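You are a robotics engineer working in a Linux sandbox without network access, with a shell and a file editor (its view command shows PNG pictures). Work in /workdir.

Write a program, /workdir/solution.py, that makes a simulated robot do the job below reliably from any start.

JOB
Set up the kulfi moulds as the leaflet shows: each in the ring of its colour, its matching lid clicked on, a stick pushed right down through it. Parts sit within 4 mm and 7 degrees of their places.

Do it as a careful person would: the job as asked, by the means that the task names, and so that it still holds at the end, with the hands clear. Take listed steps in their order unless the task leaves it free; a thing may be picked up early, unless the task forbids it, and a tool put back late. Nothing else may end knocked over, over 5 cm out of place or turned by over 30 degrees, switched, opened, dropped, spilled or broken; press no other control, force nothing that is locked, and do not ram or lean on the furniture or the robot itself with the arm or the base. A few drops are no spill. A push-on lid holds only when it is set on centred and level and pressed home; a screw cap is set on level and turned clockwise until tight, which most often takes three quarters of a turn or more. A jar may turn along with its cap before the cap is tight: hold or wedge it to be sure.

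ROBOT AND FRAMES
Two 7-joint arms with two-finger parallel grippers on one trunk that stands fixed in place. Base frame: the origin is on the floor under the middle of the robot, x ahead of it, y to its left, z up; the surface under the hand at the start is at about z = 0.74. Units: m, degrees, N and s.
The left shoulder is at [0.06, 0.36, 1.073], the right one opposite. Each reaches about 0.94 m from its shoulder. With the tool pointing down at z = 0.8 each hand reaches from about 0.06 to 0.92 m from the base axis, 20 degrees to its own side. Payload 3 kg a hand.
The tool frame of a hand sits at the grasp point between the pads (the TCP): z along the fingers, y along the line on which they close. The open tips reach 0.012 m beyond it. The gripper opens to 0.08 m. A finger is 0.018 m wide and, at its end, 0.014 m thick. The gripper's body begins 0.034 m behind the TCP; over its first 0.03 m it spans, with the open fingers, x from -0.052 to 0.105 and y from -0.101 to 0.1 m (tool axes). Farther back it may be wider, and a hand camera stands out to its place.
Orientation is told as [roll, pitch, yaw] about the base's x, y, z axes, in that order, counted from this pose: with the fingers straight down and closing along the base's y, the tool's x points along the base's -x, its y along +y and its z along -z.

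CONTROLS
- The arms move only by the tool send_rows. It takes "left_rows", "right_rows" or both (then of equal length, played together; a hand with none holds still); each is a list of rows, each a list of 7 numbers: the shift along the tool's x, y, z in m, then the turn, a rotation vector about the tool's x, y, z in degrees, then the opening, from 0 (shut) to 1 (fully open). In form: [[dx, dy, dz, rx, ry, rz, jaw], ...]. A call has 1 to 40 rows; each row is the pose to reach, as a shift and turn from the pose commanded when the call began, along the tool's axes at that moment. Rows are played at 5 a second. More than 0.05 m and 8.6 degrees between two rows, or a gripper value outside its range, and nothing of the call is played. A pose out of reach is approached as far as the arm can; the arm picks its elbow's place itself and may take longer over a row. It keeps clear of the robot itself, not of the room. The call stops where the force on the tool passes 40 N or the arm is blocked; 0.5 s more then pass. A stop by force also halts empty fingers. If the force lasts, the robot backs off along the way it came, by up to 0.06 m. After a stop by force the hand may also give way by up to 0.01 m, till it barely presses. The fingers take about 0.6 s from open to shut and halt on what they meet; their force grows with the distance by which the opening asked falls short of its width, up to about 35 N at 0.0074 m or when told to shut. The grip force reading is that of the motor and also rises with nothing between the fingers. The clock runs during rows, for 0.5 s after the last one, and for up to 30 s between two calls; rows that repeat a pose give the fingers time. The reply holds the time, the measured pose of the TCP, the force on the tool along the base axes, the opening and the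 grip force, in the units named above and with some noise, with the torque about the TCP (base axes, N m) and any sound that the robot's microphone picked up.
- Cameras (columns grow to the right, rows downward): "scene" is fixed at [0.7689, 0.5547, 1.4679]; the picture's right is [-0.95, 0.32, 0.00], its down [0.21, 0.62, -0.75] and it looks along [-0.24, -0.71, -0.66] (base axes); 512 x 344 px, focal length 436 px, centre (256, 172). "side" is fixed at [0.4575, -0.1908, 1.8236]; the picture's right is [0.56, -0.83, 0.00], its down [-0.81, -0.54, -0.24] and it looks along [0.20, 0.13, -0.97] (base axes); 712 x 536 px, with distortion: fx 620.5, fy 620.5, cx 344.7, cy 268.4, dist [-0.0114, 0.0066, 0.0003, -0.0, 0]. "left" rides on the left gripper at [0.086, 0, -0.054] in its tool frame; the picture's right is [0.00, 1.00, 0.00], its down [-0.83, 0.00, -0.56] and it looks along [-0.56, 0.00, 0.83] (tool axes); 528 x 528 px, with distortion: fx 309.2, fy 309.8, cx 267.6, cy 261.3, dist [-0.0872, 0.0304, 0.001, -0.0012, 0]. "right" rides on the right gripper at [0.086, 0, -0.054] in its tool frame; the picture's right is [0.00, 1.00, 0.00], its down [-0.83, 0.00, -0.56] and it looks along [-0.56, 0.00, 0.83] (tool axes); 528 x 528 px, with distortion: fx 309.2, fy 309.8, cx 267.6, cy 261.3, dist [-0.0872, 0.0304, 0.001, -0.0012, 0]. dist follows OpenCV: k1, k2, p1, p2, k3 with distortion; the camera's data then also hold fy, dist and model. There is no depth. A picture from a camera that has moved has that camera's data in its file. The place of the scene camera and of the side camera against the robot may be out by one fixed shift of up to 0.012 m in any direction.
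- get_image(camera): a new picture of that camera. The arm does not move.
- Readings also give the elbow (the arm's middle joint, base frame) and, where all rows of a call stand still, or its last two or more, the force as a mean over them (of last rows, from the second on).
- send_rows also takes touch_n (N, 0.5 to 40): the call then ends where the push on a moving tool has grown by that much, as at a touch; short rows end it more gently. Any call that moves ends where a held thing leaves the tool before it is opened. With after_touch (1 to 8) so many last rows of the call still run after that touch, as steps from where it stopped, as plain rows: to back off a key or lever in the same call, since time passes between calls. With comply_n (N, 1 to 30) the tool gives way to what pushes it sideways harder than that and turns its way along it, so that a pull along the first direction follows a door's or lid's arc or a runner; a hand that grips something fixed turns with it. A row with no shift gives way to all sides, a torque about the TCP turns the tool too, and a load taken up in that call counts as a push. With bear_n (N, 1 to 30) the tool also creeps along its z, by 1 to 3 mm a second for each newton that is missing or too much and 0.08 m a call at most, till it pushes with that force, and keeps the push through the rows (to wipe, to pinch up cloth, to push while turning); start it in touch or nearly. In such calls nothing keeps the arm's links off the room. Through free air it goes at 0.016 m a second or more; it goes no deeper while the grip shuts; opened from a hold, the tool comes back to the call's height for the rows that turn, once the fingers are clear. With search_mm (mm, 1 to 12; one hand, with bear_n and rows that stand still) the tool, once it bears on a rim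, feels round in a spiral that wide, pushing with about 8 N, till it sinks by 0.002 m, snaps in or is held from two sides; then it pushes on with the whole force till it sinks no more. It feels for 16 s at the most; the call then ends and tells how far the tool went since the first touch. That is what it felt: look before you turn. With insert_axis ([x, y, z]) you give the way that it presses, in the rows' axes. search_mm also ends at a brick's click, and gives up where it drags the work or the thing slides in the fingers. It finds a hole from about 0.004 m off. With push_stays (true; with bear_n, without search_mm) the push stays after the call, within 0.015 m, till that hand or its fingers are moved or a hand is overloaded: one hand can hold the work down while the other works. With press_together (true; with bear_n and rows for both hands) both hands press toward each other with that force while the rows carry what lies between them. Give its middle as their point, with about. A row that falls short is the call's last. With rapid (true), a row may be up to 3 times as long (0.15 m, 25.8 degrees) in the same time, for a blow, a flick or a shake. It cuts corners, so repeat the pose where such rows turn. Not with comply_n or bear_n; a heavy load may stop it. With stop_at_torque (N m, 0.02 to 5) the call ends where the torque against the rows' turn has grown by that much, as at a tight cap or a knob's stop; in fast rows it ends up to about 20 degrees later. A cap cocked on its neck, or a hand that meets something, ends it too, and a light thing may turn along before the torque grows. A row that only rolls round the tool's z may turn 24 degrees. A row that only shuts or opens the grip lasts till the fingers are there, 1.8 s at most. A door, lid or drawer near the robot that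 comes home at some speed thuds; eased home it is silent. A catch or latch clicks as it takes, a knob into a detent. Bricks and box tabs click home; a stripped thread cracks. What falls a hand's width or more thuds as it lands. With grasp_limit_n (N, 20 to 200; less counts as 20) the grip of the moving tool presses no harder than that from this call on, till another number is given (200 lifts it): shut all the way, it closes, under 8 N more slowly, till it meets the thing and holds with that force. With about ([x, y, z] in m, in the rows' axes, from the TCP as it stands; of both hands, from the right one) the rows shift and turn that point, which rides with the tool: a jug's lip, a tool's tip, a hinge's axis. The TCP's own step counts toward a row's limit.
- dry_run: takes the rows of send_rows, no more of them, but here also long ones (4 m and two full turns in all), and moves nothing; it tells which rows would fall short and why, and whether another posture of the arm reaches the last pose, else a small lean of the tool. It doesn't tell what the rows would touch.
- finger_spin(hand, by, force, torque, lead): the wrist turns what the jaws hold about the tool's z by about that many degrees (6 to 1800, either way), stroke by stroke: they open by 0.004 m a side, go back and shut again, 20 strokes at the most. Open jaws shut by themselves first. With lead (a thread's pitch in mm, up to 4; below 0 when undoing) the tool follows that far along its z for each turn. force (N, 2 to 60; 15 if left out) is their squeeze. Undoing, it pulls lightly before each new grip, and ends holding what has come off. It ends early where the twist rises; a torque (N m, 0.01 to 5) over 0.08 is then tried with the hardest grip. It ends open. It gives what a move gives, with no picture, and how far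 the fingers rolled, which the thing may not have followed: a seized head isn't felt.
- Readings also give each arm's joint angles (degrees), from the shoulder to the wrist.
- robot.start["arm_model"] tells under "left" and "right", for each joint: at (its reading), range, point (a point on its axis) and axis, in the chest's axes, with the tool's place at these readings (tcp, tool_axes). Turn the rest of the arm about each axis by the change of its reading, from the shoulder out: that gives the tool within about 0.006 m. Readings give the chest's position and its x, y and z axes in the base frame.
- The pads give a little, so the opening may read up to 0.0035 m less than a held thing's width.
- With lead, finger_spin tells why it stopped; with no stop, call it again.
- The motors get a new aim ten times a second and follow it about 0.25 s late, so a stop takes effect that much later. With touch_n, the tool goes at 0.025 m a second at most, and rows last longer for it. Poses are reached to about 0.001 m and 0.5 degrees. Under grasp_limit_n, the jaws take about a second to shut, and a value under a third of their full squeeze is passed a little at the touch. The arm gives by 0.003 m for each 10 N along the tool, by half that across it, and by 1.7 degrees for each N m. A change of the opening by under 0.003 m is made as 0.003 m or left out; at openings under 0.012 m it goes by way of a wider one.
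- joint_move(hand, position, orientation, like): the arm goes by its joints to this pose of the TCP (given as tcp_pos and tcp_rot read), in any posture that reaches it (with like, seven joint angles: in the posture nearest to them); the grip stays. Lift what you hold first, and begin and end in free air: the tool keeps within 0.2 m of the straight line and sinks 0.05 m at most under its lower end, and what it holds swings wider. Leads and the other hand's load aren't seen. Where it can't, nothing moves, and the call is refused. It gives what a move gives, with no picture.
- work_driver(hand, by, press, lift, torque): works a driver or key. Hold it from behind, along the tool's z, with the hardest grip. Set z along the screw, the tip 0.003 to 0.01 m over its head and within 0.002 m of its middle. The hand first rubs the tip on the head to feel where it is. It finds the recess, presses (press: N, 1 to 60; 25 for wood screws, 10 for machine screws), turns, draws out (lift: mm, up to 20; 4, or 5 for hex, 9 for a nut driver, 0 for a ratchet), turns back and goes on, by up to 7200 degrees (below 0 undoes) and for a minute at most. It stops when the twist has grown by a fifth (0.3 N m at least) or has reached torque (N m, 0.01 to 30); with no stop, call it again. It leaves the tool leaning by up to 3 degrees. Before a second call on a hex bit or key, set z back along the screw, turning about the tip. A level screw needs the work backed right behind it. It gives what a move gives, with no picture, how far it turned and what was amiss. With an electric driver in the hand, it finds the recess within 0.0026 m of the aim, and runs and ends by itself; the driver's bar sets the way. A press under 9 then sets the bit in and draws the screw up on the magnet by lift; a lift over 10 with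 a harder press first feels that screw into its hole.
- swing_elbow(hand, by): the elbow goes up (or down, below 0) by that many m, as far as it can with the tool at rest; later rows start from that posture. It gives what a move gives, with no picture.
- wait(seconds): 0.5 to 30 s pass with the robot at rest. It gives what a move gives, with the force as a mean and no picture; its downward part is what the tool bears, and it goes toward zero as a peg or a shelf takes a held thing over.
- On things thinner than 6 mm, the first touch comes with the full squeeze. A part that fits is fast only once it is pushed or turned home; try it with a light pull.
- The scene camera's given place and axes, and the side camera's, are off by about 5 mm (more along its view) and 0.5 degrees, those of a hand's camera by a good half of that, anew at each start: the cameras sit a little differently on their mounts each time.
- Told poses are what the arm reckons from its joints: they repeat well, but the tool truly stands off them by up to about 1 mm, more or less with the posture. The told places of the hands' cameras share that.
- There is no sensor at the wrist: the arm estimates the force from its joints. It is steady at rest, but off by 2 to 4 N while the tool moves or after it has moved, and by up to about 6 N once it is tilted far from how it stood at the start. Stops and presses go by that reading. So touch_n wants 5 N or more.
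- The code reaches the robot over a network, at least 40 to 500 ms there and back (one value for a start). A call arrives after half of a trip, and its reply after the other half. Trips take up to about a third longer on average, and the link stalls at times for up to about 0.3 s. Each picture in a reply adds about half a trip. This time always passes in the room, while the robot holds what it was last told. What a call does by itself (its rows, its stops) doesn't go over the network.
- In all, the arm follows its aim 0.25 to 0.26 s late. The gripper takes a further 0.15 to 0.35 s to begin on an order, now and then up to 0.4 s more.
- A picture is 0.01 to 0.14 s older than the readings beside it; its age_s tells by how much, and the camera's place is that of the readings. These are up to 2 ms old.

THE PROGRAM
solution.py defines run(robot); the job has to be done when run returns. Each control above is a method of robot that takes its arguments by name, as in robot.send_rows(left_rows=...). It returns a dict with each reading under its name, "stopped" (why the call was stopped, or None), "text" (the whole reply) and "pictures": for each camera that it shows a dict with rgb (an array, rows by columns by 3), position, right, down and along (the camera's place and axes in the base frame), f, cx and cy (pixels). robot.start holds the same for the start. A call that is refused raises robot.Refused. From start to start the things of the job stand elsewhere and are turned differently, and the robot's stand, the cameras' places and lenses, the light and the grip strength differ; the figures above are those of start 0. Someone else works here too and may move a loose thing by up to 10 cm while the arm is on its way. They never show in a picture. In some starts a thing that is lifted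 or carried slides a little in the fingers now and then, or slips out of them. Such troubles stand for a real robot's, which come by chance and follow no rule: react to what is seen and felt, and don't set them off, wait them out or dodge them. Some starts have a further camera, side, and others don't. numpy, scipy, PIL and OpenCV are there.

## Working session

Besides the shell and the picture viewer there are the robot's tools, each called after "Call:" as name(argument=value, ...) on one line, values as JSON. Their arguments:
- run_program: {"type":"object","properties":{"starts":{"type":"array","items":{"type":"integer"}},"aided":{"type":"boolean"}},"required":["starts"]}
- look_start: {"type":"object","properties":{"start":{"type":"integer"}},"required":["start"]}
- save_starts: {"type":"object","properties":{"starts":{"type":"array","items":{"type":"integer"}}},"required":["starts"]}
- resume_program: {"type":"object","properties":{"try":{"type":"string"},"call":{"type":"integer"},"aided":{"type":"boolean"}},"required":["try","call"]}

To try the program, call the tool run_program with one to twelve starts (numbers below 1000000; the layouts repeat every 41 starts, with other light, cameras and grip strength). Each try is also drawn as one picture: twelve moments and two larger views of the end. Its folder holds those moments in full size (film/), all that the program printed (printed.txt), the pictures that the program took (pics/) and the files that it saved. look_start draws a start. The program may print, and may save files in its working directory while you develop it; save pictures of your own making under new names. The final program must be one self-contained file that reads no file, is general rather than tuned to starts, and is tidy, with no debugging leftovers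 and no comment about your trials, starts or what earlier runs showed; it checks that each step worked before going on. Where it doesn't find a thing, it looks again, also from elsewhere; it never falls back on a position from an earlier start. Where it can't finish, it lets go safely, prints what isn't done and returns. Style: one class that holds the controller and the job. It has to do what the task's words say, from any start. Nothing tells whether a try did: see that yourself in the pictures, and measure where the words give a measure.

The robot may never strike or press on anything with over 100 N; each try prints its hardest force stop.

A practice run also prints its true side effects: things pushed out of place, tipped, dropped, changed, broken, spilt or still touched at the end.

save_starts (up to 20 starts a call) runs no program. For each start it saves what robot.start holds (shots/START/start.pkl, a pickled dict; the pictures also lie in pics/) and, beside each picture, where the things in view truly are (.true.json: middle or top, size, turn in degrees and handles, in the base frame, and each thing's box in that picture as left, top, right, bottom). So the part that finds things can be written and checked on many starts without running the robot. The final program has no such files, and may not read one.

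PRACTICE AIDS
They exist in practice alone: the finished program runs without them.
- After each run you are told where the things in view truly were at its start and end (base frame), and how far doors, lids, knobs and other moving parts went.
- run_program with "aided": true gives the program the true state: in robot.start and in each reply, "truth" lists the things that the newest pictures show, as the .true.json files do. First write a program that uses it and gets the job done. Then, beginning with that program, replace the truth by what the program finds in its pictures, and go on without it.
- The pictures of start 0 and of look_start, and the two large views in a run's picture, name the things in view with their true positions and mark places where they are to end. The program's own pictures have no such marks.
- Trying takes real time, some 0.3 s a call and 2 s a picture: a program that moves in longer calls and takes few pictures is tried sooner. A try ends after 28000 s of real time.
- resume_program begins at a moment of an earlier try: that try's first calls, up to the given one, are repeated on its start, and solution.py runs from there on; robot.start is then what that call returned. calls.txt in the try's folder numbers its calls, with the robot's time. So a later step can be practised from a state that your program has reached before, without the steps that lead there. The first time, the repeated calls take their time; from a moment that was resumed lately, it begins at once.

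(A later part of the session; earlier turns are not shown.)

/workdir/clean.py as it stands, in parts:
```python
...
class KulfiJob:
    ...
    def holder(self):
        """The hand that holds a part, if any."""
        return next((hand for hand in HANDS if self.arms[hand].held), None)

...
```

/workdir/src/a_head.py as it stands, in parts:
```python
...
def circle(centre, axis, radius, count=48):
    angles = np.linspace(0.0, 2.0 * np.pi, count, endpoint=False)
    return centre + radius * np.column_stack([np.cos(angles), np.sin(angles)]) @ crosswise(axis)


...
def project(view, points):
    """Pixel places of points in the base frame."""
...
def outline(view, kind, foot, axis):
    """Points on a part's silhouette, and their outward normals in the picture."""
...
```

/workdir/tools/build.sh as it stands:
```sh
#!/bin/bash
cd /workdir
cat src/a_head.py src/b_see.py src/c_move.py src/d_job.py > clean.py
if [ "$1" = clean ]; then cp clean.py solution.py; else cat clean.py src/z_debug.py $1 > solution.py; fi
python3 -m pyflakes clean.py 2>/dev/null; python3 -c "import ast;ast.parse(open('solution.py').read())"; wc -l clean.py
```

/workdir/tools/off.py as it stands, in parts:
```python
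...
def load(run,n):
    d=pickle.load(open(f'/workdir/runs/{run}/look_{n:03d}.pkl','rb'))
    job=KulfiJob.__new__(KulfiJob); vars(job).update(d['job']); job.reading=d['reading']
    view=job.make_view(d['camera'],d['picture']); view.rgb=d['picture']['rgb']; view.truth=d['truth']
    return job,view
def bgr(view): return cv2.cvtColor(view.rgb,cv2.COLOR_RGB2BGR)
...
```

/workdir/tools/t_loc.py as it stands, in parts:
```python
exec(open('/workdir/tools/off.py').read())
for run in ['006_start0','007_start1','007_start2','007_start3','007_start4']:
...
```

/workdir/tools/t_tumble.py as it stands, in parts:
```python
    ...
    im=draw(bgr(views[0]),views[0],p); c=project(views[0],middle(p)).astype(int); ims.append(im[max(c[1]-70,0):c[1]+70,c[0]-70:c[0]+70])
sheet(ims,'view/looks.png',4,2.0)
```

View /workdir/runs/009_start0/film.png

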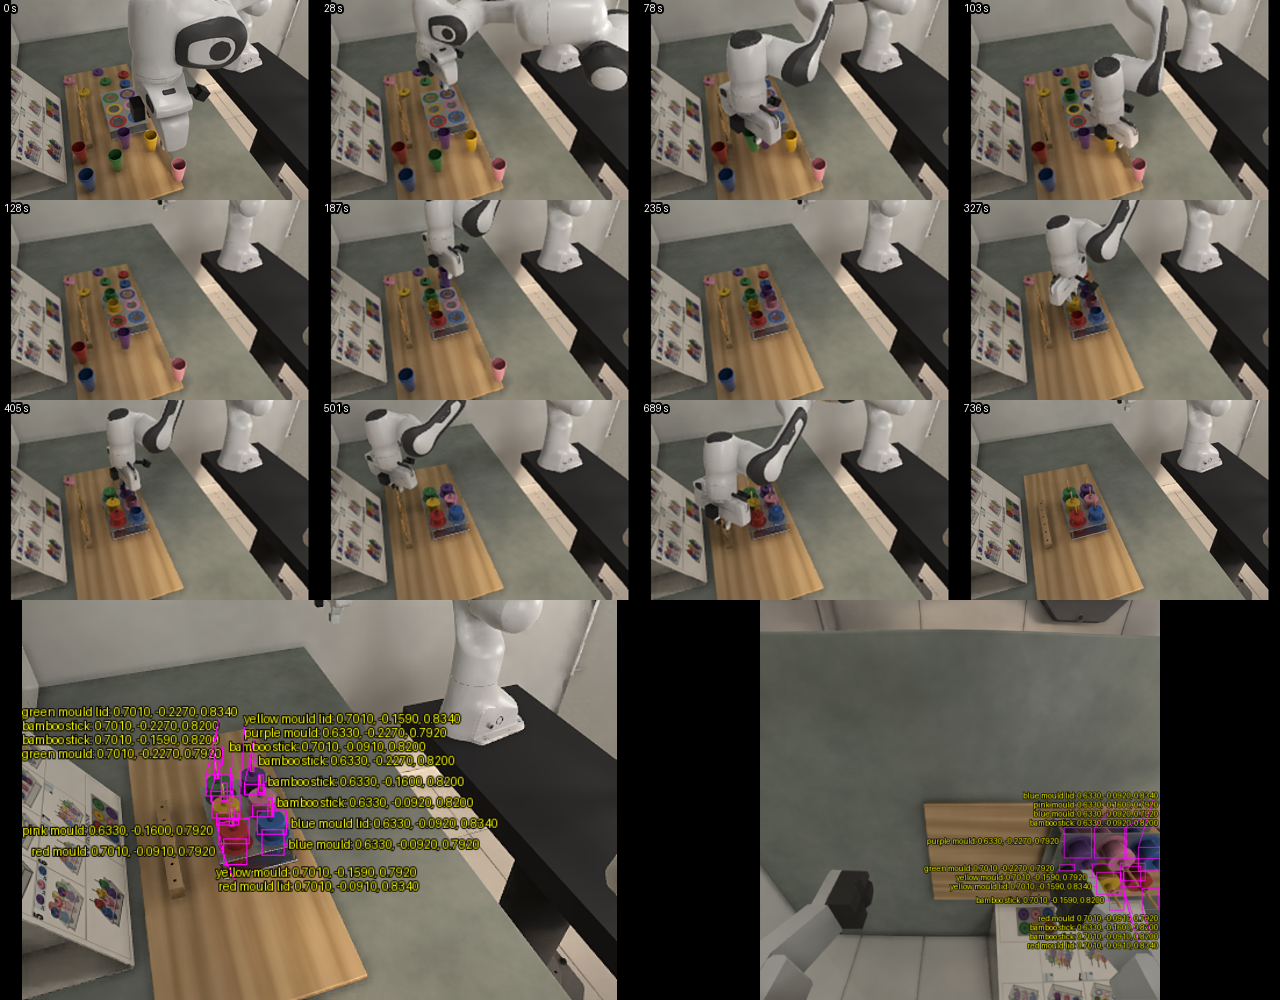

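```bash
cd /workdir; grep -E "PLAN|SIGHT|SURVEY|RACK" runs/009_start0/log.txt | cut -c1-170 | head -70; cat runs/009_start0/printed.txt; nproc; du -sh runs
```

```text
RACK right [0.34, -1.19, 1.27] [-0.13, 0.16, 0.11] rack [0.6659, -0.1598, -0.2591]
RACK left [-0.62, 0.36, 2.05] [0.06, 0.25, 0.08] rack [0.6658, -0.1596, 0.1052]
SURVEY green ring's mould loose [0.7413, 0.0684, 0.7865] lean 0 az 0 err [0.3, 0.4, 0.5] true tilt 0
SURVEY yellow ring's mould loose [0.6157, 0.0303, 0.7865] lean 0 az 0 err [-0.3, 0.3, 0.5] true tilt 0
SURVEY red ring's mould loose [0.8441, 0.0012, 0.7865] lean 0 az 0 err [1.1, 0.2, 0.5] true tilt 0
SURVEY purple ring's mould loose [0.6961, -0.011, 0.7865] lean 0 az 0 err [0.1, 1.0, 0.5] true tilt 0
SURVEY pink ring's mould loose [0.5709, 0.1636, 0.7865] lean 0 az 0 err [-1.1, 0.6, 0.5] true tilt 0
SURVEY blue ring's mould loose [0.834, 0.1078, 0.7865] lean 0 az 0 err [1.0, 0.8, 0.5] true tilt 0
SURVEY green ring's lid loose [0.6962, -0.3976, 0.7617] lean 0 az 0 err [0.2, -0.6, 0.7] true tilt 0
SURVEY yellow ring's lid loose [0.797, -0.3508, 0.7617] lean 0 az 0 err [1.0, -0.8, 0.7] true tilt 0
SURVEY red ring's lid loose [0.6063, -0.4236, 0.7617] lean 0 az 0 err [-0.7, -0.6, 0.7] true tilt 0
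SURVEY purple ring's lid loose [0.7163, -0.484, 0.7617] lean 0 az 0 (no truth)
SURVEY pink ring's lid loose [0.8531, -0.4574, 0.7617] lean 0 az 0 (no truth)
SURVEY blue ring's lid loose [0.6153, -0.3507, 0.7617] lean 0 az 0 err [-0.7, -0.7, 0.7] true tilt 0
SURVEY green ring's stick loose [0.8165, -0.2603, 0.8115] lean 0 az -43 err [0.5, -0.3, 0.5] true tilt 0
SURVEY yellow ring's stick loose [0.8167, -0.2202, 0.8115] lean 0 az -122 err [0.7, -0.2, 0.5] true tilt 0
SURVEY red ring's stick loose [0.8167, -0.18, 0.8115] lean 0 az 48 err [0.7, 0.0, 0.5] true tilt 0
SURVEY purple ring's stick loose [0.8167, -0.1399, 0.8115] lean 0 az -10 err [0.7, 0.1, 0.5] true tilt 0
SURVEY pink ring's stick loose [0.8167, -0.1001, 0.8115] lean 0 az -18 err [0.7, -0.1, 0.5] true tilt 0
SURVEY blue ring's stick loose [0.8166, -0.0599, 0.8115] lean 0 az 112 err [0.6, 0.1, 0.5] true tilt 0
PLAN green ring's mould right top depth 0.024 yaw 30 tilt 7 pitch 7   0.8s
SIGHT True support 0.79 green ring's mould loose [0.7407, 0.0683, 0.7865] lean 0 az 0 err [-0.3, 0.3, 0.5] true tilt 0
SIGHT True support 0.77 green ring's mould loose [0.7412, 0.0686, 0.7865] lean 0 az 0 err [0.2, 0.6, 0.5] true tilt 0
PLAN yellow ring's mould right top depth 0.024 yaw 30 tilt 0 pitch 0   0.6s
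SIGHT True support 0.76 yellow ring's mould loose [0.6161, 0.0308, 0.7865] lean 0 az 0 err [0.1, 0.8, 0.5] true tilt 0
SIGHT True support 0.78 yellow ring's mould loose [0.6164, 0.031, 0.7865] lean 0 az 0 err [0.4, 1.0, 0.5] true tilt 0
PLAN red ring's mould left top depth 0.024 yaw -50 tilt 28 pitch 28   0.2s
SIGHT True support 0.78 red ring's mould loose [0.8426, 0.0015, 0.7865] lean 0 az 0 err [-0.4, 0.5, 0.5] true tilt 0
SIGHT True support 0.56 red ring's mould loose [0.8429, 0.0011, 0.7865] lean 0 az 0 err [-0.1, 0.1, 0.5] true tilt 0
PLAN purple ring's mould right top depth 0.024 yaw 70 tilt 0 pitch 0   0.7s
SIGHT True support 0.70 purple ring's mould loose [0.6959, -0.0122, 0.7865] lean 0 az 0 err [-0.1, -0.2, 0.5] true tilt 0
SIGHT True support 0.74 purple ring's mould loose [0.6959, -0.0115, 0.7865] lean 0 az 0 err [-0.1, 0.5, 0.5] true tilt 0
PLAN pink ring's mould right top depth 0.024 yaw 40 tilt 0 pitch 0   0.6s
SIGHT True support 0.80 pink ring's mould loose [0.5721, 0.1635, 0.7865] lean 0 az 0 err [0.1, 0.5, 0.5] true tilt 0
SIGHT True support 0.70 pink ring's mould loose [0.5727, 0.1642, 0.7865] lean 0 az 0 err [0.7, 1.2, 0.5] true tilt 0
PLAN blue ring's mould left top depth 0.024 yaw -20 tilt 14 pitch 14   0.4s
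SIGHT True support 0.81 blue ring's mould loose [0.8324, 0.1074, 0.7865] lean 0 az 0 err [-0.6, 0.4, 0.5] true tilt 0
SIGHT True support 0.62 blue ring's mould loose [0.8333, 0.1071, 0.7865] lean 0 az 0 err [0.3, 0.1, 0.5] true tilt 0
PLAN green ring's lid right top depth 0.0115 yaw 0 tilt 0 pitch 0   0.1s
SIGHT True support 0.98 green ring's lid loose [0.6968, -0.3967, 0.7617] lean 0 az 0 err [0.8, 0.3, 0.7] true tilt 0
SIGHT True support 0.98 green ring's lid loose [0.6969, -0.3966, 0.7617] lean 0 az 0 err [0.9, 0.4, 0.7] true tilt 0
PLAN yellow ring's lid right top depth 0.0115 yaw -40 tilt 0 pitch 0   0.2s
SIGHT True support 1.00 yellow ring's lid loose [0.7966, -0.3503, 0.7617] lean 0 az 0 err [0.6, -0.3, 0.7] true tilt 0
SIGHT True support 0.94 yellow ring's lid loose [0.7968, -0.3499, 0.7617] lean 0 az 0 err [0.8, 0.1, 0.7] true tilt 0
PLAN red ring's lid right top depth 0.0115 yaw -10 tilt 0 pitch 0   0.1s
SIGHT True support 0.97 red ring's lid loose [0.6076, -0.4228, 0.7617] lean 0 az 0 err [0.6, 0.2, 0.7] true tilt 0
SIGHT True support 0.99 red ring's lid loose [0.6078, -0.4227, 0.7617] lean 0 az 0 err [0.8, 0.3, 0.7] true tilt 0
PLAN purple ring's lid right top depth 0.0115 yaw -10 tilt 0 pitch 0   0.1s
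SIGHT True support 1.00 purple ring's lid loose [0.7168, -0.4828, 0.7617] lean 0 az 0 (no truth)
SIGHT True support 0.96 purple ring's lid loose [0.717, -0.4826, 0.7617] lean 0 az 0 (no truth)
PLAN pink ring's lid right top depth 0.0115 yaw 0 tilt 14 pitch 14   0.2s
SIGHT True support 1.00 pink ring's lid loose [0.8525, -0.4553, 0.7617] lean 0 az 0 (no truth)
SIGHT True support 0.76 pink ring's lid loose [0.8528, -0.4553, 0.7617] lean 0 az 0 (no truth)
PLAN blue ring's lid right top depth 0.0115 yaw 40 tilt 0 pitch 0   0.1s
SIGHT True support 0.95 blue ring's lid loose [0.6167, -0.3491, 0.7617] lean 0 az 0 err [0.7, 0.9, 0.7] true tilt 0
SIGHT True support 0.93 blue ring's lid loose [0.6167, -0.3489, 0.7617] lean 0 az 0 err [0.7, 1.1, 0.7] true tilt 0
PLAN green ring's stick right top depth 0.027 yaw 40 tilt 0 pitch 0   0.1s
SIGHT True support 0.93 green ring's stick loose [0.8159, -0.2597, 0.8115] lean 0 az -43 err [-0.1, 0.3, 0.5] true tilt 0
SIGHT True support 1.00 green ring's stick loose [0.816, -0.2594, 0.8115] lean 0 az -11 err [-0.0, 0.6, 0.5] true tilt 0
PLAN yellow ring's stick right top depth 0.027 yaw 40 tilt 0 pitch -0   0.1s
SIGHT True support 0.83 yellow ring's stick loose [0.8161, -0.2195, 0.8115] lean 0 az -134 err [0.1, 0.5, 0.5] true tilt 0
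SIGHT True support 0.98 yellow ring's stick loose [0.8164, -0.2194, 0.8115] lean 0 az -128 err [0.4, 0.6, 0.5] true tilt 0
PLAN red ring's stick right top depth 0.027 yaw 40 tilt 7 pitch 7   0.2s
SIGHT True support 0.94 red ring's stick loose [0.8156, -0.1801, 0.8115] lean 0 az 4 err [-0.4, -0.1, 0.5] true tilt 0
SIGHT True support 0.91 red ring's stick loose [0.8159, -0.1795, 0.8115] lean 0 az -13 err [-0.1, 0.5, 0.5] true tilt 0
PLAN purple ring's stick right top depth 0.027 yaw 40 tilt 7 pitch 7   0.2s
SIGHT True support 1.00 purple ring's stick loose [0.8158, -0.1397, 0.8115] lean 0 az -10 err [-0.2, 0.3, 0.5] true tilt 0
SIGHT True support 0.94 purple ring's stick loose [0.816, -0.1391, 0.8115] lean 0 az -4 err [-0.0, 0.9, 0.5] true tilt 0
PLAN pink ring's stick right top depth 0.027 yaw 40 tilt 7 pitch 7   0.2s
SIGHT True support 0.85 pink ring's stick loose [0.8156, -0.0995, 0.8115] lean 0 az -7 err [-0.4, 0.5, 0.5] true tilt 0
All six moulds are set up.
2
888M	runs
```

```bash
cd /workdir; tools/build.sh; df -h /workdir | tail -1
```

```text
1548 clean.py
/dev/vda        252G  2.5G   79G   4% /
```

Call:
run_program(starts=[1,2,4,5,6,7,8,9], aided=true)

```text
start 1: the program ran to its end; ended at 1023 s after 589 calls; force stops 0; side effects: none; picture: runs/010_start1/film.png
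truly, at the start (base frame, m): red mould middle [0.746, 0.23, 0.786], turned -90.0 degrees; bamboo stick middle [0.765, 0.14, 0.812], turned -90.0 degrees; yellow mould middle [0.543, 0.234, 0.786], turned 28.0 degrees; bamboo stick middle [0.765, 0.1, 0.812], turned -90.0 degrees; green mould middle [0.7, 0.388, 0.786], turned 27.0 degrees; bamboo stick middle [0.765, 0.06, 0.812], turned -90.0 degrees; blue mould middle [0.82, 0.317, 0.786], turned -28.0 degrees; bamboo stick middle [0.765, 0.02, 0.812], turned -90.0 degrees; pink mould middle [0.542, 0.381, 0.786], turned 51.0 degrees; bamboo stick middle [0.765, -0.02, 0.812], turned -90.0 degrees; purple mould middle [0.671, 0.261, 0.786], turned -23.0 degrees; bamboo stick middle [0.765, -0.06, 0.812], turned -90.0 degrees; red mould lid middle [0.566, -0.24, 0.761], turned -90.0 degrees; yellow mould lid middle [0.772, -0.155, 0.761], turned -63.0 degrees; green mould lid middle [0.665, -0.17, 0.761], turned -126.0 degrees; blue mould lid middle [0.566, -0.15, 0.761], turned -90.0 degrees
truly, at the end (base frame, m): red mould middle [0.651, 0.109, 0.792], turned -112.0 degrees; bamboo stick middle [0.582, 0.108, 0.82], turned -92.0 degrees; yellow mould middle [0.649, 0.039, 0.795], turned 14.0 degrees; bamboo stick middle [0.581, 0.04, 0.82], turned -66.0 degrees; green mould middle [0.65, -0.028, 0.792], turned -4.0 degrees; bamboo stick middle [0.581, -0.027, 0.82], turned -76.0 degrees; blue mould middle [0.582, 0.108, 0.792], turned -55.0 degrees; bamboo stick middle [0.651, 0.108, 0.82], turned -66.0 degrees; pink mould middle [0.581, 0.04, 0.792], turned 14.0 degrees; bamboo stick middle [0.734, 0.039, 0.751], turned 6.0 degrees; purple mould middle [0.581, -0.027, 0.792], turned -45.0 degrees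; bamboo stick middle [0.65, -0.028, 0.82], turned -114.0 degrees; red mould lid middle [0.651, 0.109, 0.834], turned -70.0 degrees; yellow mould lid middle [0.649, 0.053, 0.834], turned -42.0 degrees; green mould lid middle [0.65, -0.028, 0.834], turned -146.0 degrees; blue mould lid middle [0.582, 0.108, 0.834], turned -89.0 degrees
Setback: the yellow ring's stick could not be lined up
Setback: the yellow ring's stick could not be lined up
Setback: the yellow ring's stick is not surely home
Setback: the yellow ring's stick did not go home
Setback: the hand met something on its way to the yellow ring's stick
Setback: the hand met something on its way to the yellow ring's stick
Setback: the hand met something on its way to the yellow ring's stick
Setback: no hand can get at the yellow ring's stick
Setback: no hand can get at the yellow ring's stick
Setback: no hand can get at the yellow ring's stick
Setback: no hand can get at the yellow ring's stick
Setback: no hand can get at the yellow ring's stick
Setback: no hand can get at the yellow ring's stick
Setback: no hand can get at the yellow ring's stick
Setback: no hand can get at the yellow ring's stick
Setback: no hand can get at the yellow ring's stick
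Setback: no hand can get at the yellow ring's stick
Setback: no hand can get at the yellow ring's stick
Setback: no hand can get at the yellow ring's mould
Setback: no hand can get at the yellow ring's mould
Setback: no hand can get at the yellow ring's mould
Setback: no hand can get at the yellow ring's mould
Setback: no hand can get at the yellow ring's mould
Setback: no hand can get at the yellow ring's mould
Setback: no hand can get at the yellow ring's mould
Setback: no hand can get at the yellow ring's mould
Setback: no hand can get at the yellow ring's mould
Setback: no hand can get at the yellow ring's mould
Setback: no hand can get at the yellow ring's mould
Setback: no hand can get at the yellow ring's mould
Setback: no hand can get at the yellow ring's mould
Setback: no hand can get at the yellow ring's mould
Setback: no hand can get at the yellow ring's mould
Setback: no hand can get at the yellow ring's mould
Setback: no hand can get at the yellow ring's mould
Setback: no hand can get at the yellow ring's mould
Setback: no hand can get at the yellow ring's mould
Setback: no hand can get at the yellow ring's mould
Setback: no hand can get at the yellow ring's mould
Not done: yellow ring's mould, yellow ring's lid, yellow ring's stick

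start 2: the program ran to its end; ended at 691 s after 451 calls; force stops 1, the hardest at 70 N; side effects: none; picture: runs/010_start2/film.png
truly, at the start (base frame, m): red mould middle [0.745, 0.059, 0.786], turned -139.0 degrees; bamboo stick middle [0.766, -0.01, 0.811], turned -90.0 degrees; yellow mould middle [0.584, 0.098, 0.786], turned -179.0 degrees; bamboo stick middle [0.766, -0.05, 0.811], turned -90.0 degrees; green mould middle [0.667, 0.225, 0.786], turned 30.0 degrees; bamboo stick middle [0.766, -0.09, 0.811], turned -90.0 degrees; blue mould middle [0.772, 0.147, 0.786], turned 65.0 degrees; bamboo stick middle [0.766, -0.13, 0.811], turned -90.0 degrees; pink mould middle [0.566, 0.17, 0.786], turned -90.0 degrees; bamboo stick middle [0.766, -0.17, 0.811], turned -90.0 degrees; purple mould middle [0.656, 0.08, 0.786], turned -90.0 degrees; bamboo stick middle [0.766, -0.21, 0.811], turned -90.0 degrees; red mould lid middle [0.566, -0.39, 0.761], turned -90.0 degrees; yellow mould lid middle [0.724, -0.296, 0.761], turned -180.0 degrees; green mould lid middle [0.656, -0.272, 0.761], turned 170.0 degrees; blue mould lid middle [0.566, -0.3, 0.761], turned -90.0 degrees
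truly, at the end (base frame, m): red mould middle [0.65, -0.041, 0.792], turned -139.0 degrees; bamboo stick middle [0.583, -0.041, 0.82], turned -112.0 degrees; yellow mould middle [0.651, -0.109, 0.792], turned 166.0 degrees; bamboo stick middle [0.583, -0.109, 0.82], turned -102.0 degrees; green mould middle [0.651, -0.177, 0.792], turned 0.0 degrees; bamboo stick middle [0.583, -0.178, 0.82], turned -111.0 degrees; blue mould middle [0.583, -0.041, 0.792], turned 45.0 degrees; bamboo stick middle [0.651, -0.041, 0.82], turned -102.0 degrees; pink mould middle [0.583, -0.109, 0.792], turned -111.0 degrees; bamboo stick middle [0.735, -0.083, 0.751], turned -14.0 degrees; purple mould middle [0.583, -0.178, 0.792], turned -102.0 degrees; bamboo stick middle [0.651, -0.177, 0.82], turned -111.0 degrees; red mould lid middle [0.65, -0.041, 0.834], turned -40.0 degrees; yellow mould lid middle [0.651, -0.109, 0.834], turned -146.0 degrees; green mould lid middle [0.651, -0.177, 0.834], turned 178.0 degrees; blue mould lid middle [0.583, -0.041, 0.834], turned -80.0 degrees
Setback: the yellow ring's stick could not be lined up
Setback: the yellow ring's stick could not be made out in the fingers
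Setback: the yellow ring's stick is not surely home
Setback: the yellow ring's stick did not go home
Setback: no hand can get at the yellow ring's stick
Setback: no hand can get at the yellow ring's stick
Setback: no hand can get at the yellow ring's stick
Setback: no hand can get at the yellow ring's stick
Setback: no hand can get at the yellow ring's stick
Setback: no hand can get at the yellow ring's stick
Setback: no hand can get at the yellow ring's stick
Setback: no hand can get at the yellow ring's stick
Setback: no hand can get at the yellow ring's stick
Setback: no hand can get at the yellow ring's stick
Setback: no hand can get at the yellow ring's stick
Setback: no hand can get at the yellow ring's stick
Setback: no hand can get at the yellow ring's stick
Setback: no hand can get at the yellow ring's stick
Setback: no hand can get at the yellow ring's stick
Setback: no hand can get at the yellow ring's stick
Setback: no hand can get at the yellow ring's stick
Setback: no hand can get at the yellow ring's stick
Not done: yellow ring's stick

start 4: the program ran to its end; ended at 671 s after 429 calls; force stops 0; side effects: none; picture: runs/010_start4/film.png
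truly, at the start (base frame, m): red mould middle [0.77, 0.186, 0.786], turned -11.0 degrees; bamboo stick middle [0.815, 0.09, 0.812], turned -90.0 degrees; yellow mould middle [0.642, 0.154, 0.786], turned -163.0 degrees; bamboo stick middle [0.815, 0.05, 0.812], turned -90.0 degrees; green mould middle [0.719, 0.339, 0.786], turned -139.0 degrees; bamboo stick middle [0.815, 0.01, 0.812], turned -90.0 degrees; blue mould middle [0.804, 0.327, 0.786], turned -48.0 degrees; bamboo stick middle [0.815, -0.03, 0.812], turned -90.0 degrees; pink mould middle [0.602, 0.327, 0.786], turned 114.0 degrees; bamboo stick middle [0.815, -0.07, 0.812], turned -90.0 degrees; purple mould middle [0.681, 0.235, 0.786], turned -116.0 degrees; bamboo stick middle [0.815, -0.11, 0.812], turned -90.0 degrees; red mould lid middle [0.596, -0.255, 0.761], turned -142.0 degrees; yellow mould lid middle [0.838, -0.164, 0.761], turned -112.0 degrees; green mould lid middle [0.725, -0.201, 0.761], turned -5.0 degrees; blue mould lid middle [0.61, -0.174, 0.761], turned -162.0 degrees
truly, at the end (base frame, m): red mould middle [0.7, 0.058, 0.792], turned -32.0 degrees; bamboo stick middle [0.633, 0.057, 0.82], turned -102.0 degrees; yellow mould middle [0.7, -0.009, 0.792], turned -142.0 degrees; bamboo stick middle [0.633, -0.01, 0.82], turned -76.0 degrees; green mould middle [0.701, -0.077, 0.792], turned -167.0 degrees; bamboo stick middle [0.632, -0.079, 0.82], turned -102.0 degrees; blue mould middle [0.633, 0.057, 0.792], turned -78.0 degrees; bamboo stick middle [0.7, 0.058, 0.82], turned -92.0 degrees; pink mould middle [0.633, -0.01, 0.792], turned 86.0 degrees; bamboo stick middle [0.7, -0.009, 0.82], turned -93.0 degrees; purple mould middle [0.632, -0.079, 0.792], turned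 -135.0 degrees; bamboo stick middle [0.701, -0.077, 0.82], turned -102.0 degrees; red mould lid middle [0.7, 0.058, 0.834], turned -115.0 degrees; yellow mould lid middle [0.7, -0.009, 0.834], turned -35.0 degrees; green mould lid middle [0.701, -0.077, 0.834], turned 55.0 degrees; blue mould lid middle [0.633, 0.057, 0.834], turned -161.0 degrees
Setback: the yellow ring's stick could not be lined up
All six moulds are set up.

start 5: the program ran to its end; ended at 1931 s after 1141 calls; force stops 0; side effects: none; picture: runs/010_start5/film.png
truly, at the start (base frame, m): red mould middle [0.782, 0.148, 0.786], turned 88.0 degrees; bamboo stick middle [0.815, 0.09, 0.812], turned -90.0 degrees; yellow mould middle [0.634, 0.15, 0.786], turned -76.0 degrees; bamboo stick middle [0.815, 0.05, 0.812], turned -90.0 degrees; green mould middle [0.726, 0.315, 0.786], turned 119.0 degrees; bamboo stick middle [0.815, 0.01, 0.812], turned -90.0 degrees; blue mould middle [0.821, 0.257, 0.786], turned -49.0 degrees; bamboo stick middle [0.815, -0.03, 0.812], turned -90.0 degrees; pink mould middle [0.572, 0.321, 0.786], turned -144.0 degrees; bamboo stick middle [0.815, -0.07, 0.812], turned -90.0 degrees; purple mould middle [0.706, 0.18, 0.786], turned -90.0 degrees; bamboo stick middle [0.815, -0.11, 0.812], turned -90.0 degrees; red mould lid middle [0.616, -0.29, 0.761], turned -90.0 degrees; yellow mould lid middle [0.828, -0.165, 0.761], turned 34.0 degrees; green mould lid middle [0.706, -0.2, 0.761], turned -90.0 degrees; blue mould lid middle [0.615, -0.183, 0.761], turned -111.0 degrees
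truly, at the end (base frame, m): red mould middle [0.701, 0.059, 0.792], turned 65.0 degrees; bamboo stick middle [0.633, 0.057, 0.82], turned -102.0 degrees; yellow mould middle [0.699, -0.011, 0.795], turned -167.0 degrees; bamboo stick middle [0.633, -0.01, 0.82], turned -76.0 degrees; green mould middle [0.7, -0.077, 0.792], turned 89.0 degrees; bamboo stick middle [0.632, -0.078, 0.821], turned -103.0 degrees; blue mould middle [0.633, 0.057, 0.792], turned -78.0 degrees; bamboo stick middle [0.701, 0.058, 0.82], turned -104.0 degrees; pink mould middle [0.633, -0.01, 0.792], turned -173.0 degrees; bamboo stick middle [0.522, 0.167, 0.742], turned 142.0 degrees; purple mould middle [0.632, -0.078, 0.792], turned -50.0 degrees; bamboo stick middle [0.7, -0.077, 0.82], turned -103.0 degrees; red mould lid middle [0.701, 0.059, 0.834], turned 22.0 degrees; yellow mould lid middle [0.703, -0.003, 0.835], turned 115.0 degrees; green mould lid middle [0.7, -0.077, 0.834], turned -130.0 degrees; blue mould lid middle [0.633, 0.057, 0.834], turned -108.0 degrees
Setback: the purple ring's mould slipped out of the fingers
Setback: the red ring's lid could not be lined up
Setback: the red ring's lid could not be lined up
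Setback: the red ring's lid could not be lined up
Setback: the yellow ring's stick could not be lined up
Setback: the yellow ring's stick is not surely home
Setback: the yellow ring's stick did not go home
Setback: the hand met something on its way to the yellow ring's stick
Setback: the arm fell short
Setback: the arm fell short
Setback: the arm fell short
Setback: the arm fell short
Setback: no hand can get at the yellow ring's stick
Setback: no hand can get at the yellow ring's stick
Setback: no hand can get at the yellow ring's stick
Setback: no hand can get at the yellow ring's stick
Setback: no hand can get at the yellow ring's stick
Setback: no hand can get at the yellow ring's stick
Setback: no hand can get at the yellow ring's stick
Setback: no hand can get at the yellow ring's stick
Setback: the yellow ring's mould was not found
Setback: the yellow ring's lid was not found
Setback: the yellow ring's lid was not found
Setback: the yellow ring's lid was not found
Setback: the yellow ring's mould was not found
Setback: no hand can get at the yellow ring's mould
Setback: no hand can get at the yellow ring's mould
Not done: yellow ring's mould, yellow ring's lid, yellow ring's stick

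start 6: the program ran to its end; ended at 720 s after 461 calls; force stops 1, the hardest at 43 N; side effects: none; picture: runs/010_start6/film.png
truly, at the start (base frame, m): red mould middle [0.732, 0.187, 0.786], turned 141.0 degrees; bamboo stick middle [0.765, 0.14, 0.812], turned -90.0 degrees; yellow mould middle [0.531, 0.246, 0.786], turned 115.0 degrees; bamboo stick middle [0.765, 0.1, 0.812], turned -90.0 degrees; green mould middle [0.656, 0.32, 0.786], turned -90.0 degrees; bamboo stick middle [0.765, 0.06, 0.812], turned -90.0 degrees; blue mould middle [0.73, 0.266, 0.786], turned 96.0 degrees; bamboo stick middle [0.765, 0.02, 0.812], turned -90.0 degrees; pink mould middle [0.549, 0.372, 0.786], turned 85.0 degrees; bamboo stick middle [0.765, -0.02, 0.812], turned -90.0 degrees; purple mould middle [0.647, 0.208, 0.786], turned -45.0 degrees; bamboo stick middle [0.765, -0.06, 0.812], turned -90.0 degrees; red mould lid middle [0.566, -0.24, 0.761], turned -90.0 degrees; yellow mould lid middle [0.786, -0.108, 0.761], turned -179.0 degrees; green mould lid middle [0.673, -0.118, 0.761], turned -84.0 degrees; blue mould lid middle [0.523, -0.139, 0.761], turned 12.0 degrees
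truly, at the end (base frame, m): red mould middle [0.65, 0.108, 0.792], turned 151.0 degrees; bamboo stick middle [0.582, 0.109, 0.82], turned -92.0 degrees; yellow mould middle [0.65, 0.04, 0.792], turned 97.0 degrees; bamboo stick middle [0.581, 0.041, 0.82], turned -73.0 degrees; green mould middle [0.65, -0.028, 0.792], turned -121.0 degrees; bamboo stick middle [0.581, -0.027, 0.82], turned -88.0 degrees; blue mould middle [0.582, 0.109, 0.792], turned 67.0 degrees; bamboo stick middle [0.65, 0.108, 0.82], turned -66.0 degrees; pink mould middle [0.581, 0.041, 0.792], turned 46.0 degrees; bamboo stick middle [0.626, 0.023, 0.845], turned -46.0 degrees; purple mould middle [0.582, -0.027, 0.792], turned -43.0 degrees; bamboo stick middle [0.65, -0.028, 0.82], turned -103.0 degrees; red mould lid middle [0.65, 0.108, 0.834], turned -70.0 degrees; yellow mould lid middle [0.65, 0.04, 0.834], turned -109.0 degrees; green mould lid middle [0.65, -0.028, 0.834], turned -125.0 degrees; blue mould lid middle [0.582, 0.109, 0.834], turned 19.0 degrees
Setback: the yellow ring's stick could not be lined up
Setback: the yellow ring's stick is not surely home
Setback: the fingers did not close on the yellow ring's stick
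Setback: no hand can get at the yellow ring's stick
Setback: no hand can get at the yellow ring's stick
Setback: no hand can get at the yellow ring's stick
Setback: no hand can get at the yellow ring's stick
Setback: no hand can get at the yellow ring's stick
Setback: no hand can get at the yellow ring's stick
Setback: no hand can get at the yellow ring's stick
Setback: no hand can get at the yellow ring's stick
Setback: no hand can get at the yellow ring's stick
Setback: no hand can get at the yellow ring's stick
Setback: no hand can get at the yellow ring's stick
Setback: no hand can get at the yellow ring's stick
Setback: no hand can get at the yellow ring's stick
Setback: no hand can get at the yellow ring's stick
Setback: no hand can get at the yellow ring's stick
Setback: no hand can get at the yellow ring's stick
Setback: no hand can get at the yellow ring's stick
Setback: no hand can get at the yellow ring's stick
Setback: no hand can get at the yellow ring's stick
Not done: yellow ring's stick

start 7: the program ran to its end; ended at 688 s after 415 calls; force stops 0; side effects: none; picture: runs/010_start7/film.png
truly, at the start (base frame, m): red mould middle [0.746, 0.23, 0.786], turned -90.0 degrees; bamboo stick middle [0.765, 0.14, 0.812], turned -90.0 degrees; yellow mould middle [0.522, 0.241, 0.786], turned -117.0 degrees; bamboo stick middle [0.765, 0.1, 0.812], turned -90.0 degrees; green mould middle [0.667, 0.33, 0.786], turned -40.0 degrees; bamboo stick middle [0.765, 0.06, 0.812], turned -90.0 degrees; blue mould middle [0.778, 0.365, 0.786], turned -64.0 degrees; bamboo stick middle [0.765, 0.02, 0.812], turned -90.0 degrees; pink mould middle [0.564, 0.338, 0.786], turned 31.0 degrees; bamboo stick middle [0.765, -0.02, 0.812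], turned -90.0 degrees; purple mould middle [0.639, 0.231, 0.786], turned -168.0 degrees; bamboo stick middle [0.765, -0.06, 0.812], turned -90.0 degrees; red mould lid middle [0.537, -0.246, 0.761], turned 46.0 degrees; yellow mould lid middle [0.786, -0.133, 0.761], turned 48.0 degrees; green mould lid middle [0.646, -0.132, 0.761], turned 76.0 degrees; blue mould lid middle [0.53, -0.155, 0.761], turned -92.0 degrees
truly, at the end (base frame, m): red mould middle [0.65, 0.109, 0.792], turned -111.0 degrees; bamboo stick middle [0.582, 0.109, 0.82], turned -92.0 degrees; yellow mould middle [0.65, 0.041, 0.792], turned -138.0 degrees; bamboo stick middle [0.582, 0.041, 0.82], turned -78.0 degrees; green mould middle [0.65, -0.028, 0.792], turned -72.0 degrees; bamboo stick middle [0.582, -0.027, 0.82], turned -88.0 degrees; blue mould middle [0.582, 0.109, 0.792], turned -103.0 degrees; bamboo stick middle [0.65, 0.109, 0.82], turned -92.0 degrees; pink mould middle [0.582, 0.041, 0.792], turned -9.0 degrees; bamboo stick middle [0.65, 0.041, 0.82], turned -92.0 degrees; purple mould middle [0.582, -0.027, 0.792], turned -177.0 degrees; bamboo stick middle [0.65, -0.028, 0.82], turned -102.0 degrees; red mould lid middle [0.65, 0.109, 0.834], turned 64.0 degrees; yellow mould lid middle [0.65, 0.041, 0.834], turned 108.0 degrees; green mould lid middle [0.65, -0.028, 0.834], turned 26.0 degrees; blue mould lid middle [0.582, 0.109, 0.834], turned -79.0 degrees
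All six moulds are set up.

start 8: the program ran to its end; ended at 786 s after 465 calls; force stops 0; side effects: none; picture: runs/010_start8/film.png
truly, at the start (base frame, m): red mould middle [0.846, 0.049, 0.786], turned -177.0 degrees; bamboo stick middle [0.815, -0.01, 0.812], turned -90.0 degrees; yellow mould middle [0.616, 0.08, 0.786], turned -90.0 degrees; bamboo stick middle [0.815, -0.05, 0.812], turned -90.0 degrees; green mould middle [0.696, 0.224, 0.786], turned 119.0 degrees; bamboo stick middle [0.815, -0.09, 0.812], turned -90.0 degrees; blue mould middle [0.825, 0.173, 0.786], turned 79.0 degrees; bamboo stick middle [0.815, -0.13, 0.812], turned -90.0 degrees; pink mould middle [0.592, 0.173, 0.786], turned -14.0 degrees; bamboo stick middle [0.815, -0.17, 0.812], turned -90.0 degrees; purple mould middle [0.726, 0.097, 0.786], turned 8.0 degrees; bamboo stick middle [0.815, -0.21, 0.812], turned -90.0 degrees; red mould lid middle [0.571, -0.375, 0.761], turned 149.0 degrees; yellow mould lid middle [0.778, -0.294, 0.761], turned -30.0 degrees; green mould lid middle [0.706, -0.3, 0.761], turned -90.0 degrees; blue mould lid middle [0.616, -0.3, 0.761], turned -90.0 degrees
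truly, at the end (base frame, m): red mould middle [0.701, -0.041, 0.792], turned -177.0 degrees; bamboo stick middle [0.632, -0.042, 0.82], turned -83.0 degrees; yellow mould middle [0.7, -0.11, 0.792], turned -102.0 degrees; bamboo stick middle [0.632, -0.11, 0.82], turned -95.0 degrees; green mould middle [0.701, -0.177, 0.792], turned 86.0 degrees; bamboo stick middle [0.633, -0.177, 0.82], turned -113.0 degrees; blue mould middle [0.632, -0.042, 0.792], turned 59.0 degrees; bamboo stick middle [0.701, -0.041, 0.82], turned -102.0 degrees; pink mould middle [0.632, -0.109, 0.792], turned -32.0 degrees; bamboo stick middle [0.48, -0.142, 0.742], turned -153.0 degrees; purple mould middle [0.633, -0.177, 0.792], turned -16.0 degrees; bamboo stick middle [0.701, -0.177, 0.82], turned -113.0 degrees; red mould lid middle [0.701, -0.041, 0.834], turned -166.0 degrees; yellow mould lid middle [0.7, -0.11, 0.834], turned 0.0 degrees; green mould lid middle [0.701, -0.177, 0.834], turned -136.0 degrees; blue mould lid middle [0.632, -0.042, 0.834], turned 31.0 degrees
Setback: the blue ring's lid slipped out of the fingers
Setback: the yellow ring's stick could not be lined up
Setback: the yellow ring's stick could not be made out in the fingers
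Setback: the yellow ring's stick could not be made out in the fingers
Setback: no hand can get at the yellow ring's stick
Setback: no hand can get at the yellow ring's stick
Setback: no hand can get at the yellow ring's stick
Setback: no hand can get at the yellow ring's stick
Setback: no hand can get at the yellow ring's stick
Setback: no hand can get at the yellow ring's stick
Setback: no hand can get at the yellow ring's stick
Setback: no hand can get at the yellow ring's stick
Setback: no hand can get at the yellow ring's stick
Setback: no hand can get at the yellow ring's stick
Setback: no hand can get at the yellow ring's stick
Setback: no hand can get at the yellow ring's stick
Setback: no hand can get at the yellow ring's stick
Setback: no hand can get at the yellow ring's stick
Setback: no hand can get at the yellow ring's stick
Setback: no hand can get at the yellow ring's stick
Setback: no hand can get at the yellow ring's stick
Not done: yellow ring's stick

start 9: the program ran to its end; ended at 893 s after 567 calls; force stops 0; side effects: none; picture: runs/010_start9/film.png
truly, at the start (base frame, m): red mould middle [0.783, 0.089, 0.786], turned -118.0 degrees; bamboo stick middle [0.765, 0.04, 0.812], turned -90.0 degrees; yellow mould middle [0.528, 0.123, 0.786], turned -61.0 degrees; bamboo stick middle [0.765, 0.0, 0.812], turned -90.0 degrees; green mould middle [0.677, 0.27, 0.786], turned 171.0 degrees; bamboo stick middle [0.765, -0.04, 0.812], turned -90.0 degrees; blue mould middle [0.805, 0.281, 0.786], turned 119.0 degrees; bamboo stick middle [0.765, -0.08, 0.812], turned -90.0 degrees; pink mould middle [0.523, 0.205, 0.786], turned 176.0 degrees; bamboo stick middle [0.765, -0.12, 0.812], turned -90.0 degrees; purple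 mould middle [0.661, 0.187, 0.786], turned 126.0 degrees; bamboo stick middle [0.765, -0.16, 0.812], turned -90.0 degrees; red mould lid middle [0.566, -0.34, 0.761], turned -90.0 degrees; yellow mould lid middle [0.756, -0.221, 0.761], turned 63.0 degrees; green mould lid middle [0.656, -0.25, 0.761], turned -90.0 degrees; blue mould lid middle [0.526, -0.273, 0.761], turned -83.0 degrees
truly, at the end (base frame, m): red mould middle [0.651, 0.008, 0.792], turned 172.0 degrees; bamboo stick middle [0.582, 0.008, 0.82], turned -102.0 degrees; yellow mould middle [0.65, -0.06, 0.792], turned -63.0 degrees; bamboo stick middle [0.582, -0.061, 0.82], turned -102.0 degrees; green mould middle [0.651, -0.128, 0.792], turned 111.0 degrees; bamboo stick middle [0.583, -0.127, 0.82], turned -102.0 degrees; blue mould middle [0.583, 0.008, 0.792], turned 89.0 degrees; bamboo stick middle [0.651, 0.008, 0.82], turned -18.0 degrees; pink mould middle [0.582, -0.061, 0.792], turned 157.0 degrees; bamboo stick middle [0.434, -0.127, 0.742], turned -149.0 degrees; purple mould middle [0.583, -0.127, 0.792], turned 105.0 degrees; bamboo stick middle [0.651, -0.128, 0.82], turned -112.0 degrees; red mould lid middle [0.651, 0.008, 0.834], turned -50.0 degrees; yellow mould lid middle [0.65, -0.06, 0.834], turned 61.0 degrees; green mould lid middle [0.651, -0.128, 0.834], turned -141.0 degrees; blue mould lid middle [0.583, 0.008, 0.834], turned -109.0 degrees
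Setback: the yellow ring's mould slipped out of the fingers
Setback: the blue ring's lid slipped out of the fingers
Setback: the yellow ring's stick could not be lined up
Setback: the yellow ring's stick could not be lined up
Setback: the yellow ring's stick is not surely home
Setback: the yellow ring's stick did not go home
Setback: the fingers did not close on the yellow ring's stick
Setback: the fingers did not close on the yellow ring's stick
Setback: the fingers did not close on the yellow ring's stick
Setback: no hand can get at the yellow ring's stick
Setback: no hand can get at the yellow ring's stick
Setback: no hand can get at the yellow ring's stick
Setback: no hand can get at the yellow ring's stick
Setback: no hand can get at the yellow ring's stick
Setback: no hand can get at the yellow ring's stick
Setback: no hand can get at the yellow ring's stick
Setback: no hand can get at the yellow ring's stick
Setback: no hand can get at the yellow ring's stick
Setback: no hand can get at the yellow ring's stick
Setback: no hand can get at the yellow ring's stick
Not done: yellow ring's stick
```

```bash
cd /workdir; for s in 1 6; do echo == $s; awk '/PLAN yellow ring.s stick/{f=1} f' runs/010_start$s/log.txt | grep -v " send" | head -40 | cut -c1-170; done
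```

```text
== 1
PLAN yellow ring's stick right top depth 0.027 yaw 40 tilt 7 pitch 7   0.2s
 493.9  look 76 right
SIGHT True support 0.79 yellow ring's stick loose [0.7654, -0.0194, 0.8115] lean 0 az -123 err [-0.6, 0.6, 0.5] true tilt 0
 495.9  look 77 right
SIGHT True support 0.94 yellow ring's stick loose [0.7661, -0.0192, 0.8115] lean 0 az -94 err [0.1, 0.8, 0.5] true tilt 0
 507.4  look 78 right
GRIP yellow ring's stick support 0.65 dfoot [-0.3, -0.1, -0.7] dpitch -0.0 lean 0.0 err [0.1, -0.1, 1.0] true tilt 0
ENTRY yellow ring's stick True [0.6506, 0.0415, 0.8462] moved [-0.2, -0.0, -0.1] support 0.74 err [0.5, 0.5, -0.4] true tilt 0
 509.2  look 79 right
GRIP yellow ring's stick support 0.78 dfoot [6.1, 0.1, -0.6] dpitch 2.9 lean 2.5 err [-2.5, -1.4, 0.6] true tilt 0
 510.6  look 80 right
GRIP yellow ring's stick support 0.58 dfoot [5.5, 0.2, -1.1] dpitch 2.7 lean 2.9 err [-5.0, -3.4, 0.6] true tilt 3
 512.0  look 81 right
GRIP yellow ring's stick support 0.63 dfoot [-1.8, -0.1, 0.7] dpitch -1.0 lean 1.3 err [-3.5, -2.7, 0.5] true tilt 5
 513.4  look 82 right
GRIP yellow ring's stick support 0.60 dfoot [5.6, 0.1, -1.8] dpitch 3.0 lean 3.0 err [-5.7, -4.3, 0.4] true tilt 4
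 513.4 SETBACK the yellow ring's stick could not be lined up
 516.2  look 83 right
GRIP yellow ring's stick support 0.57 dfoot [0.5, 0.3, 0.2] dpitch -0.0 lean 0.3 err [-6.6, -4.4, -0.7] true tilt 7
ENTRY yellow ring's stick True [0.6502, 0.0415, 0.8461] moved [-0.4, 0.0, -0.1] support 0.75 err [0.0, 0.5, -0.5] true tilt 0
 518.0  look 84 right
GRIP yellow ring's stick support 0.59 dfoot [-1.9, -0.3, 0.6] dpitch -1.1 lean 1.3 err [-5.7, -4.4, -0.6] true tilt 7
 519.4  look 85 right
GRIP yellow ring's stick support 0.59 dfoot [6.3, 0.0, -2.4] dpitch 3.6 lean 3.6 err [-7.8, -5.5, 0.4] true tilt 6
 520.9  look 86 right
GRIP yellow ring's stick support 0.51 dfoot [-1.9, 0.0, 0.7] dpitch -0.6 lean 1.1 err [-7.0, -4.7, 0.5] true tilt 10
 522.3  look 87 right
GRIP yellow ring's stick support 0.58 dfoot [6.0, 0.3, -1.6] dpitch 3.3 lean 3.2 err [-8.8, -6.2, -0.2] true tilt 9
 522.3 SETBACK the yellow ring's stick could not be lined up
 525.4  look 88 right
GRIP yellow ring's stick support 0.45 dfoot [-0.7, 0.0, 0.1] dpitch -0.0 lean 0.0 err [-7.1, -7.0, -0.6] true tilt 13
ENTRY yellow ring's stick True [0.6501, 0.0417, 0.8461] moved [-0.1, 0.2, -0.0] support 0.74 err [-0.0, 0.7, -0.5] true tilt 0
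 527.3  look 89 right
GRIP yellow ring's stick support 0.46 dfoot [-1.3, 0.1, 0.8] dpitch -0.6 lean 0.3 err [-6.4, -7.0, -0.7] true tilt 13
BORE yellow ring's stick False home 0.8690
 555.5 SETBACK the yellow ring's stick is not surely home
PRESS_HOME yellow ring's stick loose [0.6514, 0.0405, 0.8081] lean 1 az -100 err [0.4, 68.5, -11.9] true tilt 0
BORE yellow ring's stick False home 0.8950
 578.5 SETBACK the yellow ring's stick did not go home
 583.3  look 90 right
== 6
PLAN yellow ring's stick right top depth 0.027 yaw 40 tilt 7 pitch 7   0.2s
 468.4  look 78 right
SIGHT True support 0.79 yellow ring's stick loose [0.7658, -0.0205, 0.8115] lean 0 az 170 err [-0.2, -0.5, 0.5] true tilt 0
 470.3  look 79 right
SIGHT True support 0.85 yellow ring's stick loose [0.7662, -0.0199, 0.8115] lean 0 az -156 err [0.2, 0.1, 0.5] true tilt 0
 481.1  look 80 right
GRIP yellow ring's stick support 0.82 dfoot [-0.2, 0.3, -0.7] dpitch 0.0 lean 0.0 err [-0.0, -0.3, 0.4] true tilt 0
ENTRY yellow ring's stick True [0.65, 0.0404, 0.8465] moved [-0.4, -0.0, -0.1] support 0.80 err [-0.0, -0.6, -0.2] true tilt 0
 482.6  look 81 right
GRIP yellow ring's stick support 0.81 dfoot [5.9, 0.2, -0.5] dpitch 2.8 lean 2.9 err [-2.3, -1.4, -0.1] true tilt 0
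 483.7  look 82 right
GRIP yellow ring's stick support 0.67 dfoot [5.6, 0.2, -1.4] dpitch 3.2 lean 3.0 err [-4.2, -3.2, 0.3] true tilt 2
 484.8  look 83 right
GRIP yellow ring's stick support 0.64 dfoot [-1.8, -0.0, 0.7] dpitch -0.6 lean 0.0 err [-3.3, -2.6, -0.5] true tilt 6
 485.9  look 84 right
GRIP yellow ring's stick support 0.56 dfoot [-2.2, 0.1, 0.6] dpitch -1.1 lean 0.0 err [-2.5, -2.0, -0.1] true tilt 5
 485.9 SETBACK the yellow ring's stick could not be lined up
 488.1  look 85 right
GRIP yellow ring's stick support 0.68 dfoot [-0.8, -0.1, 0.1] dpitch -0.0 lean 0.0 err [-1.7, -1.0, -0.2] true tilt 4
ENTRY yellow ring's stick True [0.6504, 0.0404, 0.8464] moved [0.4, 0.0, -0.0] support 0.74 err [0.3, -0.6, -0.2] true tilt 0
 489.7  look 86 right
GRIP yellow ring's stick support 0.52 dfoot [6.5, 0.3, -0.7] dpitch 3.2 lean 2.8 err [-3.9, -3.2, -0.6] true tilt 4
 491.0  look 87 right
GRIP yellow ring's stick support 0.58 dfoot [-2.6, -0.0, 0.2] dpitch -1.0 lean 0.0 err [-2.7, -1.8, -0.3] true tilt 7
 492.1  look 88 right
GRIP yellow ring's stick support 0.55 dfoot [-1.3, 0.0, 0.3] dpitch -0.5 lean 0.0 err [-1.9, -1.4, -0.0] true tilt 6
BORE yellow ring's stick False home 0.8688
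 501.4 SETBACK the yellow ring's stick is not surely home
PLAN yellow ring's stick right top depth 0.027 yaw 30 tilt 0 pitch -2   0.2s
 502.9  look 89 right
SIGHT True support 0.44 yellow ring's stick loose [0.653, 0.0439, 0.8917] lean 1 az -153 err [26.0, 20.9, 46.7] true tilt 99
 504.8  look 90 right
SIGHT True support 0.42 yellow ring's stick loose [0.6542, 0.0442, 0.892] lean 1 az -150 err [27.2, 21.2, 47.0] true tilt 99
 513.6 SETBACK the fingers did not close on the yellow ring's stick
PLAN yellow ring's stick right top depth 0.027 yaw 30 tilt 0 pitch -2   0.1s
 515.9  look 91 right
SIGHT True support 0.57 yellow ring's stick loose [0.6516, 0.045, 0.892] lean 2 az 150 err [24.6, 22.0, 47.0] true tilt 99
 517.6  look 92 right
SIGHT False support 0.37 yellow ring's stick lost [0.6516, 0.045, 0.892] lean 2 az 150 err [24.6, 22.0, 47.0] true tilt 99
  CHANGED loose [0.6542, 0.0435, 0.8295] -> yellow ring's stick lost [0.6516, 0.045, 0.892] lean 2 az 150 err [24.6, 22.0, 47.0] true tilt 99
```

```bash
cd /workdir; cat > tools/t_tip.py <<'E'
exec(open('/workdir/tools/off.py').read())
ims=[]
for a in sys.argv[1:]:
    run,ns=a.split(':')
    for n in map(int,ns.split(',')):
        job,v=load(run,n); hand=job.holder(); part=job.arms[hand].held
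        im=bgr(v); x0,x1,y0,y1=208,328,190,430; S=3
        c=cv2.resize(im[y0:y1,x0:x1],None,fx=S,fy=S,interpolation=cv2.INTER_CUBIC)
        pts=project(v,outline(v,part.kind,part.foot,part.axis)[0])
        for q in pts[::2]: cv2.circle(c,tuple(np.round((q-[x0,y0]+0.5)*S-0.5).astype(int)),1,(255,0,0),-1)
        cv2.putText(c,f"{run[-6:]}:{n}",(2,14),0,0.5,(255,255,255),1)
        ims.append(c)
cols=4
while len(ims)%cols: ims.append(ims[0]*0)
cv2.imwrite('view/looks.png',np.vstack([np.hstack(ims[i:i+cols]) for i in range(0,len(ims),cols)]))
E
python3 tools/t_tip.py 010_start6:80,81,82 010_start1:79 010_start6:76,77 010_start1:74,75 2>&1 | tail -3; grep -n " look 7[4-7]" -A1 runs/010_start6/log.txt | cut -c1-120
```

```text
    job,v=load(run,n); hand=job.holder(); part=job.arms[hand].held
                                               ~~~~~~~~^^^^^^
KeyError: None
401: 437.6  look 74 right
402-SIGHT True support 0.80 green ring's stick loose [0.7657, -0.06, 0.8115] lean 0 az -122 err [-0.3, 0.0, 0.5] true ti
--
408: 447.9  look 75 right
409-GRIP green ring's stick support 0.84 dfoot [-0.3, 0.3, -0.7] dpitch -0.0 lean 1.0 err [0.2, -0.2, 0.9] true tilt 0
--
412: 449.4  look 76 right
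413-GRIP green ring's stick support 0.89 dfoot [-0.0, 0.0, 0.3] dpitch -0.3 lean 0.3 err [0.2, -0.2, 0.7] true tilt 0
--
424: 466.5  look 77 right
425-SITS green ring's stick True support 0.88 [-0.2, 0.1, 0.0] lean 0.5 err [-0.4, -0.7, 0.5] true tilt 0
```

```bash
cd /workdir; python3 tools/t_tip.py 010_start6:80,81,82,75,76 010_start1:78,79,80 2>&1 | tail -3
```

```text
(no output)
```

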